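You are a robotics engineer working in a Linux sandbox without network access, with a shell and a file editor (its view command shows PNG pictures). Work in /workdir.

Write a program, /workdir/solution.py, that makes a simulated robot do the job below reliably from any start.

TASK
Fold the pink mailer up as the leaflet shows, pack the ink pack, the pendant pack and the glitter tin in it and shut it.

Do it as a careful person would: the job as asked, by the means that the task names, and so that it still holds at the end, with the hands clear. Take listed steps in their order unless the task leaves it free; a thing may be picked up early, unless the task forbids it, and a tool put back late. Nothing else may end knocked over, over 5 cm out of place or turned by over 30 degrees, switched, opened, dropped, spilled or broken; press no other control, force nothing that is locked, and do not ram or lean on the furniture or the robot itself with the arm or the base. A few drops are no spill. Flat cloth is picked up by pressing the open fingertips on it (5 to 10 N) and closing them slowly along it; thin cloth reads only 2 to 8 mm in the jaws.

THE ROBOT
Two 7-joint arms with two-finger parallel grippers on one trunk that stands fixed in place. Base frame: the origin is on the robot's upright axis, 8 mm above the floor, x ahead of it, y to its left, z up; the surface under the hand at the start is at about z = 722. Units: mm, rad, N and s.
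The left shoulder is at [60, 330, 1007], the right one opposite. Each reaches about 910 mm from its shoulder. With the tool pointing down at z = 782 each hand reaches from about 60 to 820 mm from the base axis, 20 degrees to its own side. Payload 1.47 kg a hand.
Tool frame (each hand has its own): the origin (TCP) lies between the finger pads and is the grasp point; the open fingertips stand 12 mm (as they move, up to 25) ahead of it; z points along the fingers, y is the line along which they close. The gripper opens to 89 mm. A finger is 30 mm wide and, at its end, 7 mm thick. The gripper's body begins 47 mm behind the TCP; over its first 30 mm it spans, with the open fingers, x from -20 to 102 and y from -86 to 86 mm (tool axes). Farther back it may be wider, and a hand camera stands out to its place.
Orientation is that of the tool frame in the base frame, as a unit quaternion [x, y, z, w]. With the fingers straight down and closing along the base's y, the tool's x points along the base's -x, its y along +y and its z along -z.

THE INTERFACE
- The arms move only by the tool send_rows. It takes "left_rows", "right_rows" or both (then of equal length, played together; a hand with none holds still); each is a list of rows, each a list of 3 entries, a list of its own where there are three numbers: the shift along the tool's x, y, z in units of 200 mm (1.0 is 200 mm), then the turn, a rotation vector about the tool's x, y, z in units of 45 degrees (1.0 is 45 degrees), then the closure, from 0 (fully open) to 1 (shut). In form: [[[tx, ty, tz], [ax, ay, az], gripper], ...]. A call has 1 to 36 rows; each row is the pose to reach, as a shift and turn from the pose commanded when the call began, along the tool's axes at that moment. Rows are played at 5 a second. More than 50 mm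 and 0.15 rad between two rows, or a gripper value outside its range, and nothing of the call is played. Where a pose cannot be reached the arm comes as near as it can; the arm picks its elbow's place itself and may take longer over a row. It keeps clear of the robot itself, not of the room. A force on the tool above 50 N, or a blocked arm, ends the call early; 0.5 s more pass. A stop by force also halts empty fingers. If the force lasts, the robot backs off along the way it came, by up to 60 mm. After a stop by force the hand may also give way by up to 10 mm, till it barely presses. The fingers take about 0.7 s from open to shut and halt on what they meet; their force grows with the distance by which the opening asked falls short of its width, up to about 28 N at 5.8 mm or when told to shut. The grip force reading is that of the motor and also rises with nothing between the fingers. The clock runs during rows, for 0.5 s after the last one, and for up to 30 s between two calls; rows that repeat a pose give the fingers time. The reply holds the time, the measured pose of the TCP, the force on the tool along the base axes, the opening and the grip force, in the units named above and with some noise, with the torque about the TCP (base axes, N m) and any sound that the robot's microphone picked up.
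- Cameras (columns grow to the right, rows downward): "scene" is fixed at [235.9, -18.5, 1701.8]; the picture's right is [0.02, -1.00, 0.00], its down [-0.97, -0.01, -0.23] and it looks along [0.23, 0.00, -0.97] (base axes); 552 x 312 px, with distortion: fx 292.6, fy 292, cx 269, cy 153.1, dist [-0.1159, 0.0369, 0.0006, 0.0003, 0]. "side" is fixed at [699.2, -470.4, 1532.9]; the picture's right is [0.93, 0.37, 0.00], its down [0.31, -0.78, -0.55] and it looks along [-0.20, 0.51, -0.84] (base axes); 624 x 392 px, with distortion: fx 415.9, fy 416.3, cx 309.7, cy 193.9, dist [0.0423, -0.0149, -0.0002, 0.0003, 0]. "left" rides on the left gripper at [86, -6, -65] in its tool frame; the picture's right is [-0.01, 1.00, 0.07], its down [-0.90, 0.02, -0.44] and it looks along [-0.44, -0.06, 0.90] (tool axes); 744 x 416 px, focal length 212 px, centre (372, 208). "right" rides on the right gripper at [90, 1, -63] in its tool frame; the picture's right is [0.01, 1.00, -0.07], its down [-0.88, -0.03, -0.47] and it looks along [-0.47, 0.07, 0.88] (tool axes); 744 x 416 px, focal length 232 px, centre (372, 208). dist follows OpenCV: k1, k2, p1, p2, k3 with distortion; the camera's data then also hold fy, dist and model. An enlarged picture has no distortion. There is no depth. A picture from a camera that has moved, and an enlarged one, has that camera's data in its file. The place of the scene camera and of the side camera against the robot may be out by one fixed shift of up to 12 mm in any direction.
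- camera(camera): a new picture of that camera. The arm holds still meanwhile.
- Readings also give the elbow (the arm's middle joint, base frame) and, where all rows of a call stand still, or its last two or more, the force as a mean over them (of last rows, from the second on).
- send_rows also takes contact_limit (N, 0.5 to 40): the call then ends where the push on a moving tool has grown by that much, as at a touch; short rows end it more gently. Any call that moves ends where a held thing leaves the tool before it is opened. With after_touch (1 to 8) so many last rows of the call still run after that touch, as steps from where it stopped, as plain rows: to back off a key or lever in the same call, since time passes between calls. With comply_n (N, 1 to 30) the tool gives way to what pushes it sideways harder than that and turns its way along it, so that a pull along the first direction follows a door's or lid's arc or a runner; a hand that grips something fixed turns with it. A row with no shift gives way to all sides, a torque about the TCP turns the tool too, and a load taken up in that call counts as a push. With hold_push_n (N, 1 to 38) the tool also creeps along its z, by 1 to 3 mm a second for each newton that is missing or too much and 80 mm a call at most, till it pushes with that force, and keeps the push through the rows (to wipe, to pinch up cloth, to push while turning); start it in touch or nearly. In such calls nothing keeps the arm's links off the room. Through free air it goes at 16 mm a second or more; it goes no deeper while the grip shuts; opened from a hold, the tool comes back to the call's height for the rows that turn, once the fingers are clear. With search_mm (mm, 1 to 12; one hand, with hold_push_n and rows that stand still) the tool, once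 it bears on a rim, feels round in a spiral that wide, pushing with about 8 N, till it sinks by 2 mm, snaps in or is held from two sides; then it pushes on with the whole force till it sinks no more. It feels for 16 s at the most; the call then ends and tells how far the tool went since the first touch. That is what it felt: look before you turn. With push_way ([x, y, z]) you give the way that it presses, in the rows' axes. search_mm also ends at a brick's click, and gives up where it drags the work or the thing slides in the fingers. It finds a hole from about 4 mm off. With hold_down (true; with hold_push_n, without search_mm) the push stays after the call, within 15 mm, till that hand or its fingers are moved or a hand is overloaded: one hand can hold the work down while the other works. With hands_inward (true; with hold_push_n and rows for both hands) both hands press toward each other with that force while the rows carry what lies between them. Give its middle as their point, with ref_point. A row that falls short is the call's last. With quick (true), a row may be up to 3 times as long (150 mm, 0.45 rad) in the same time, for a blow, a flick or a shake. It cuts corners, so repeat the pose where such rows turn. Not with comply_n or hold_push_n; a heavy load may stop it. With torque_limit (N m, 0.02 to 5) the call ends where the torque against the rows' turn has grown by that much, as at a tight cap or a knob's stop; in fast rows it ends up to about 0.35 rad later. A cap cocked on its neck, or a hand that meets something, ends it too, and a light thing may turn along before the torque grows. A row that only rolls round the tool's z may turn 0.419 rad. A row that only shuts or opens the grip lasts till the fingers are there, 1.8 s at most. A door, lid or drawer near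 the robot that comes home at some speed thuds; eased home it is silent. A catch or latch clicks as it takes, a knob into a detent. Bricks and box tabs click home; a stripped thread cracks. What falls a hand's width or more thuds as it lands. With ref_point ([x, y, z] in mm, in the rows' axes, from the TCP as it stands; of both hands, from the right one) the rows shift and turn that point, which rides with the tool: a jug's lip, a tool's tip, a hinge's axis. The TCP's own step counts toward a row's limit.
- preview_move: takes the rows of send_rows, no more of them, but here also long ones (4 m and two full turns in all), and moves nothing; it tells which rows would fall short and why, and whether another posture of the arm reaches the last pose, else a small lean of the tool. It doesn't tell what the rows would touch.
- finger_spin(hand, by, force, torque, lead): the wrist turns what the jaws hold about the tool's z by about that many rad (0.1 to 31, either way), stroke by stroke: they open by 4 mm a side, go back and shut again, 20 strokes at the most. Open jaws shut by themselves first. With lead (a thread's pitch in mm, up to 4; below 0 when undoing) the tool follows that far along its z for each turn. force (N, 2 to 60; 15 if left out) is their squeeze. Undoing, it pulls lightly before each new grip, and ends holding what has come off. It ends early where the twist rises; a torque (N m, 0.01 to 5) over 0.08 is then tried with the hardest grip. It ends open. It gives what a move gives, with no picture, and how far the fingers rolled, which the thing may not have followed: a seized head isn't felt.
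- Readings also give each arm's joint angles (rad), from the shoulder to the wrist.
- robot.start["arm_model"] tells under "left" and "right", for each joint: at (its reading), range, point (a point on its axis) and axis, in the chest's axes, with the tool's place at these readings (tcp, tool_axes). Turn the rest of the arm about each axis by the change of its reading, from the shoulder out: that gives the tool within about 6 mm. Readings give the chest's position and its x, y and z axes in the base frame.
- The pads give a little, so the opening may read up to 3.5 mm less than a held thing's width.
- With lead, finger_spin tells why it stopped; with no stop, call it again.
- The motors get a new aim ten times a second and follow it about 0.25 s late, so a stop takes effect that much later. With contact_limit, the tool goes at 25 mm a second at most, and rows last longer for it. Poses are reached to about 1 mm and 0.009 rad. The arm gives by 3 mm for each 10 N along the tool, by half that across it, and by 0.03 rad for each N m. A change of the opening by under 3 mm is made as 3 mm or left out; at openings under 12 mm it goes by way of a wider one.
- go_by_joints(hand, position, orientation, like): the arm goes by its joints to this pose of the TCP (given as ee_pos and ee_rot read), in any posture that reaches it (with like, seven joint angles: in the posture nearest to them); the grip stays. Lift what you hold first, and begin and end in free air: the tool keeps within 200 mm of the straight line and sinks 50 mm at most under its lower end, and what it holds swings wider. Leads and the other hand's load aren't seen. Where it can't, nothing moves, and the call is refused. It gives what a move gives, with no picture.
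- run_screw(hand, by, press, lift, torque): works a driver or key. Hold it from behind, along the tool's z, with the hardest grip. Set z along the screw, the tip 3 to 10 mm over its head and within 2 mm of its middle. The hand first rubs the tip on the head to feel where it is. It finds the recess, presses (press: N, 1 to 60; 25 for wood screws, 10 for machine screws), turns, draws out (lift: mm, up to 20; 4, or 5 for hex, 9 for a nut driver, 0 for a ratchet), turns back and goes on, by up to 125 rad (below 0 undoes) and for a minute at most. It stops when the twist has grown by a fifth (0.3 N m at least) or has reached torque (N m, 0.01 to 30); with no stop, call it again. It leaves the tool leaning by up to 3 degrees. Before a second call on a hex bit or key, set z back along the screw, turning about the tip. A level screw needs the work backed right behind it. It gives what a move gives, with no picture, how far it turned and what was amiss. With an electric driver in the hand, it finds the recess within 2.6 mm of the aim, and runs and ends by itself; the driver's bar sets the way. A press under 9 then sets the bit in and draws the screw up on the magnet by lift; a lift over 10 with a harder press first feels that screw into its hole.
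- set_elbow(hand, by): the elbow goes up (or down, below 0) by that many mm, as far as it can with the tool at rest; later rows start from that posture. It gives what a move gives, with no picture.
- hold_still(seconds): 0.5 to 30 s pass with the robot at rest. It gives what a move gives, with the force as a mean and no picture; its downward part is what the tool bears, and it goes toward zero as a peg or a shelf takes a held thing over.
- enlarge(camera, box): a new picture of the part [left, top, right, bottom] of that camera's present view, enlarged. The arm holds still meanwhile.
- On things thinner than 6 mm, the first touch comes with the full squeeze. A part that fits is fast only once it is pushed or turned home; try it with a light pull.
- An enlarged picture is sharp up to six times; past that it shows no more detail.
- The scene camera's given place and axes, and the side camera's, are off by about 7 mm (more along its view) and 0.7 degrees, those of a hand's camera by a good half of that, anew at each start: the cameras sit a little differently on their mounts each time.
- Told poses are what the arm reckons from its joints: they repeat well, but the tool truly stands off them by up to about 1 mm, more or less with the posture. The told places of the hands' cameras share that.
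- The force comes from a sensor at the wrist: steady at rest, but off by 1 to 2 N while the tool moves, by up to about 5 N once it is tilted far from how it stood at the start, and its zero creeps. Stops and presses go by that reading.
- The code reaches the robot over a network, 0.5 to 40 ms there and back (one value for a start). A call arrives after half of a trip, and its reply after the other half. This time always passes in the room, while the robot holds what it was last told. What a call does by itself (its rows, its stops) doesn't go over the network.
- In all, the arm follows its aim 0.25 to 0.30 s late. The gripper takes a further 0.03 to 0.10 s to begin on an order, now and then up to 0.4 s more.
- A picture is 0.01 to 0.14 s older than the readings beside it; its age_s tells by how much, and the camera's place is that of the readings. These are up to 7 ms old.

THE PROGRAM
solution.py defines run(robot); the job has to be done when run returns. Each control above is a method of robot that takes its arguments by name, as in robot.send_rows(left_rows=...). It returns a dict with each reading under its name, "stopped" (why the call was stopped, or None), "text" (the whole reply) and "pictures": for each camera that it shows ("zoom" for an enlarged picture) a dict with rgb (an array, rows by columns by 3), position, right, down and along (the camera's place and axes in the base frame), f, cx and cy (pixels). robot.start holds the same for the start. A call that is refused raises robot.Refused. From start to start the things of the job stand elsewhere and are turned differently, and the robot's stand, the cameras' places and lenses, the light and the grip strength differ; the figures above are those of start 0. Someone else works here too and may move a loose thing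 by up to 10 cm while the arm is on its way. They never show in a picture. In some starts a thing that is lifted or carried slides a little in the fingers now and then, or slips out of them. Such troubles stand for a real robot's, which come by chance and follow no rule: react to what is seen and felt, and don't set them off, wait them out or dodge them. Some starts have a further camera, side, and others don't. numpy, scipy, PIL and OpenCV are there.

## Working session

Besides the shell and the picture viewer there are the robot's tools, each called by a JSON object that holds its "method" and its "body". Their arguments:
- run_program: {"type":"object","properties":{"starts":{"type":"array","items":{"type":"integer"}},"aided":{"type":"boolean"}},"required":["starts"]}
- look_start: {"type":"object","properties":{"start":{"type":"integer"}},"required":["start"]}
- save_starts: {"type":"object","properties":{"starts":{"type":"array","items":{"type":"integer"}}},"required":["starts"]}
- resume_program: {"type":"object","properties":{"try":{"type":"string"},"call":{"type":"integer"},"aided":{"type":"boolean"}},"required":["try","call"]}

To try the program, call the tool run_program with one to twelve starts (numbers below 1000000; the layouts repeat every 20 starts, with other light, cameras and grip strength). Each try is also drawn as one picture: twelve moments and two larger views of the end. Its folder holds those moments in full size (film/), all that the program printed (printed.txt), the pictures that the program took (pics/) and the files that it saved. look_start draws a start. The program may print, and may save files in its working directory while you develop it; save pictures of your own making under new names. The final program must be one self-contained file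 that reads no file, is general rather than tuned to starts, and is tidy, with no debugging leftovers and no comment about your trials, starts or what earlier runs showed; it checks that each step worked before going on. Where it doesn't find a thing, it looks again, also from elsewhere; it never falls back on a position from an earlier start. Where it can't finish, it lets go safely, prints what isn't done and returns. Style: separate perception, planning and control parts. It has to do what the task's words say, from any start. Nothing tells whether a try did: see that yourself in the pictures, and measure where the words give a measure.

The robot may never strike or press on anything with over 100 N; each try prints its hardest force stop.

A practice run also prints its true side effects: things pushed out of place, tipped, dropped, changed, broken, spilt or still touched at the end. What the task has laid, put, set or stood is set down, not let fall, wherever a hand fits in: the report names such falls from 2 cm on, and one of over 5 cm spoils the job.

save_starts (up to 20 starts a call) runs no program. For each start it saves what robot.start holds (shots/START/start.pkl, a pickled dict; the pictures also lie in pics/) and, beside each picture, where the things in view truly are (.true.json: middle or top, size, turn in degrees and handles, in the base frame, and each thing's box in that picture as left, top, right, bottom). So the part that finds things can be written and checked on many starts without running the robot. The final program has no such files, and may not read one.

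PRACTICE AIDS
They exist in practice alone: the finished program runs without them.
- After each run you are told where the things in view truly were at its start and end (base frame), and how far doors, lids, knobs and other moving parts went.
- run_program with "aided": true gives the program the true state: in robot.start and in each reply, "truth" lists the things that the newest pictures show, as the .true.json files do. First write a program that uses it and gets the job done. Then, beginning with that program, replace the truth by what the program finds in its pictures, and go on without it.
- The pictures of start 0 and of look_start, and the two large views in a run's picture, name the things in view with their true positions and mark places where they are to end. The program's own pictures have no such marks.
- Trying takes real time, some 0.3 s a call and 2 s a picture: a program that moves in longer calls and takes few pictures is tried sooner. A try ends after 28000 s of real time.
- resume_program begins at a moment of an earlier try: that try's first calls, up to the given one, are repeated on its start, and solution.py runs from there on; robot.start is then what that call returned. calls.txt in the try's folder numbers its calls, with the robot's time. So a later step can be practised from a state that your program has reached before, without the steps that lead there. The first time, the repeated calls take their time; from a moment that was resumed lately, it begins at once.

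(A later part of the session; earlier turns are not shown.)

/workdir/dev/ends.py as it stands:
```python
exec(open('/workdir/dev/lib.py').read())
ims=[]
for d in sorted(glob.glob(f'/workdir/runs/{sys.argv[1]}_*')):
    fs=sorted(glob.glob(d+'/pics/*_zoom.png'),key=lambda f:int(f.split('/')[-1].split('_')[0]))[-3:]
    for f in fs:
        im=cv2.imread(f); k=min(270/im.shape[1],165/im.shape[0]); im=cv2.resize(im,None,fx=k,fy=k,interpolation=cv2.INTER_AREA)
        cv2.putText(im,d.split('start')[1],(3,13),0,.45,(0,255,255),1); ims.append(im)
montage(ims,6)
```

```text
truly, parts that move: pink mailer right back ear turns from 90 (shut) to 0 (open) degrees: 0 at the start, -9.6 to 161 on the way, 89.6 at the end; pink mailer right lid wing turns from 90 (shut) to 0 (open) degrees: 0 at the start, 0 to 169.1 on the way, 99.5 at the end; pink mailer left inner wall turns from 90 (shut) to 0 (open) degrees: 0 at the start, 0 to 109.5 on the way, 89.3 at the end; pink mailer left wall top turns from 90 (shut) to 0 (open) degrees: 0 at the start, -0.2 to 99.4 on the way, 90.1 at the end; pink mailer right wall top turns from 90 (shut) to 0 (open) degrees: 0 at the start, 0 to 99.3 on the way, 89.6 at the end; pink mailer right inner wall turns from 90 (shut) to 0 (open) degrees: 0 at the start, 0 to 108.3 on the way, 89.8 at the end; pink mailer right outer wall turns from 90 (shut) to 0 (open) degrees: 0 at the start, 0 to 90.4 on the way, 89.6 at the end; pink mailer left outer wall turns from 90 (shut) to 0 (open) degrees: 0 at the start, -0.1 to 90.4 on the way, 89.6 at the end
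The mailer is folded, packed and shut.

start 351: the program ran to its end; ended at 595 s after 428 calls; force stops 0; side effects: none; picture: runs/072_start351/film.png
truly, at the start (base frame, mm): pink mailer middle [370.0, 21.0, 723.0], turned -93.0 degrees; ink pack middle [719.0, -190.0, 730.0], turned 85.0 degrees; pink mailer inside top [374.0, 20.0, 724.0], turned -93.0 degrees; pendant pack middle [710.0, 154.0, 729.0], turned 165.0 degrees; glitter tin middle [582.0, 199.0, 730.0], turned -140.0 degrees; pink mailer left inner wall middle [379.0, 242.0, 723.0], turned to 0.0 degrees (shut 90.0, open 0.0); pink mailer left wall top middle [378.0, 205.0, 723.0], turned to 0.0 degrees (shut 90.0, open 0.0); pink mailer right back ear middle [467.0, -126.0, 723.0], turned to 0.0 degrees (shut 90.0, open 0.0); pink mailer left outer wall middle [376.0, 168.0, 723.0], turned to 0.0 degrees (shut 90.0, open 0.0); pink mailer right outer wall middle [363.0, -127.0, 723.0], turned to 0.0 degrees (shut 90.0, open 0.0); pink mailer right wall top middle [361.0, -164.0, 723.0], turned to 0.0 degrees (shut 90.0, open 0.0); pink mailer right inner wall middle [360.0, -201.0, 723.0], turned to 0.0 degrees (shut 90.0, open 0.0); pink mailer left back ear middle [480.0, 158.0, 723.0], turned to 0.0 degrees (shut 90.0, open 0.0); pink mailer left front ear middle [272.0, 168.0, 723.0], turned to -0.0 degrees (shut 90.0, open 0.0); pink mailer right lid wing middle [575.0, -116.0, 723.0], turned to 0.0 degrees (shut 90.0, open 0.0); pink mailer back wall middle [475.0, 16.0, 723.0], turned to -0.0 degrees (shut 90.0, open 0.0)
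truly, at the end (base frame, mm): pink mailer middle [439.0, 14.0, 723.0], turned -92.0 degrees; ink pack middle [434.0, -23.0, 733.0], turned -2.0 degrees; pink mailer inside top [443.0, 14.0, 724.0], turned -92.0 degrees; pendant pack middle [467.0, 46.0, 732.0], turned 88.0 degrees; glitter tin middle [410.0, 49.0, 733.0], turned -67.0 degrees; pink mailer left wall top middle [444.0, 124.0, 791.0], turned to 91.8 degrees (shut 90.0, open 0.0); pink mailer right wall top middle [435.0, -96.0, 791.0], turned to 90.5 degrees (shut 90.0, open 0.0); pink mailer left outer wall middle [444.0, 127.0, 757.0], turned to 89.6 degrees (shut 90.0, open 0.0); pink mailer left front ear middle [404.0, 126.0, 756.0], turned to 89.6 degrees (shut 90.0, open 0.0); pink mailer left inner wall middle [444.0, 120.0, 757.0], turned to 87.6 degrees (shut 90.0, open 0.0); pink mailer left lid wing middle [443.0, 112.0, 763.0], turned to 98.7 degrees (shut 90.0, open 0.0); pink mailer right outer wall middle [435.0, -100.0, 757.0], turned to 89.6 degrees (shut 90.0, open 0.0); pink mailer right front ear middle [396.0, -95.0, 756.0], turned to 89.6 degrees (shut 90.0, open 0.0); pink mailer left back ear middle [482.0, 122.0, 755.0], turned to 89.6 degrees (shut 90.0, open 0.0); pink mailer right inner wall middle [435.0, -92.0, 757.0], turned to 88.9 degrees (shut 90.0, open 0.0); pink mailer right lid wing middle [435.0, -85.0, 763.0], turned to 97.5 degrees (shut 90.0, open 0.0)
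truly, parts that move: pink mailer left inner wall turns from 90 (shut) to 0 (open) degrees: 0 at the start, 0 to 107.3 on the way, 87.6 at the end; pink mailer left wall top turns from 90 (shut) to 0 (open) degrees: 0 at the start, -0.2 to 99.6 on the way, 91.8 at the end; pink mailer right back ear turns from 90 (shut) to 0 (open) degrees: 0 at the start, -9.4 to 162.7 on the way, 89.6 at the end; pink mailer left outer wall turns from 90 (shut) to 0 (open) degrees: 0 at the start, 0 to 90.4 on the way, 89.6 at the end; pink mailer right outer wall turns from 90 (shut) to 0 (open) degrees: 0 at the start, 0 to 90.4 on the way, 89.6 at the end; pink mailer right wall top turns from 90 (shut) to 0 (open) degrees: 0 at the start, 0 to 99 on the way, 90.5 at the end; pink mailer right inner wall turns from 90 (shut) to 0 (open) degrees: 0 at the start, 0 to 109.4 on the way, 88.9 at the end; pink mailer left back ear turns from 90 (shut) to 0 (open) degrees: 0 at the start, -9.4 to 165 on the way, 89.6 at the end
The mailer is folded, packed and shut.
```

```bash
cd /workdir && md5sum solution.py && wc -l solution.py && python3 dev/ends.py 072 && ls -la v/b.png
```

```text
a00151d9edfa290429bcd8b7a479d221  solution.py
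1708 solution.py
-rw-r--r-- 1 agent agent 2198147 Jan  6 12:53 v/b.png
```

```bash
cd /workdir && ls runs | tail -20
```

```text
070_start1019
070_start335
070_start69
070_start73
071_start1015
071_start69
071_start72
071_start73
072_start340
072_start341
072_start342
072_start343
072_start344
072_start345
072_start346
072_start347
072_start348
072_start349
072_start350
072_start351
```

View /workdir/v/b.png

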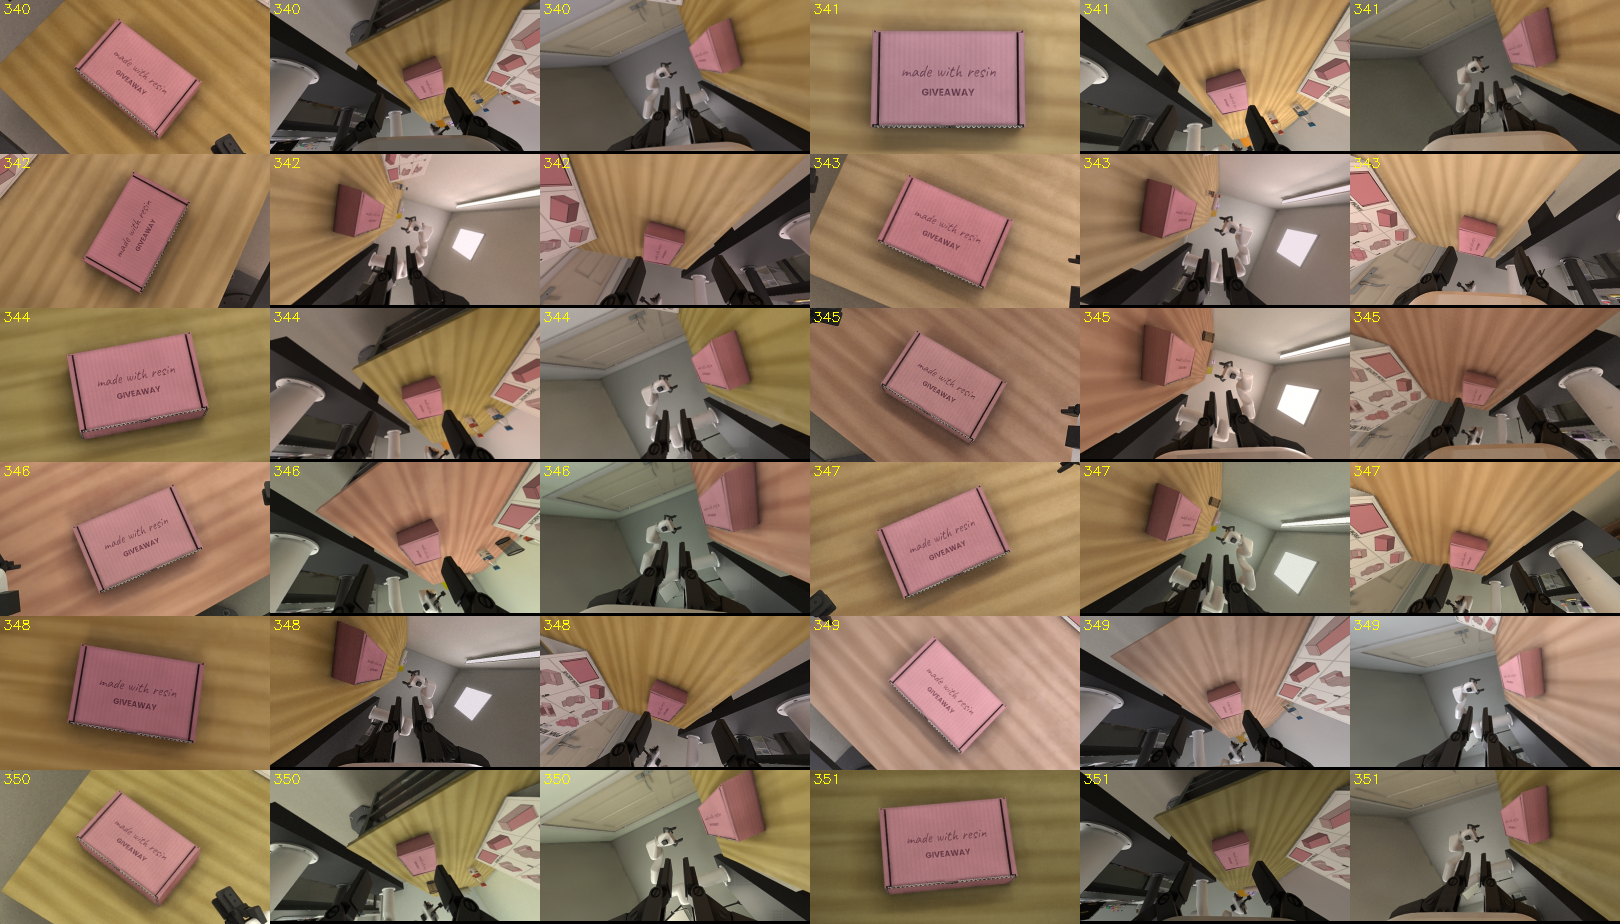

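```bash
cd /workdir && md5sum solution.py
```

```text
a00151d9edfa290429bcd8b7a479d221  solution.py
```

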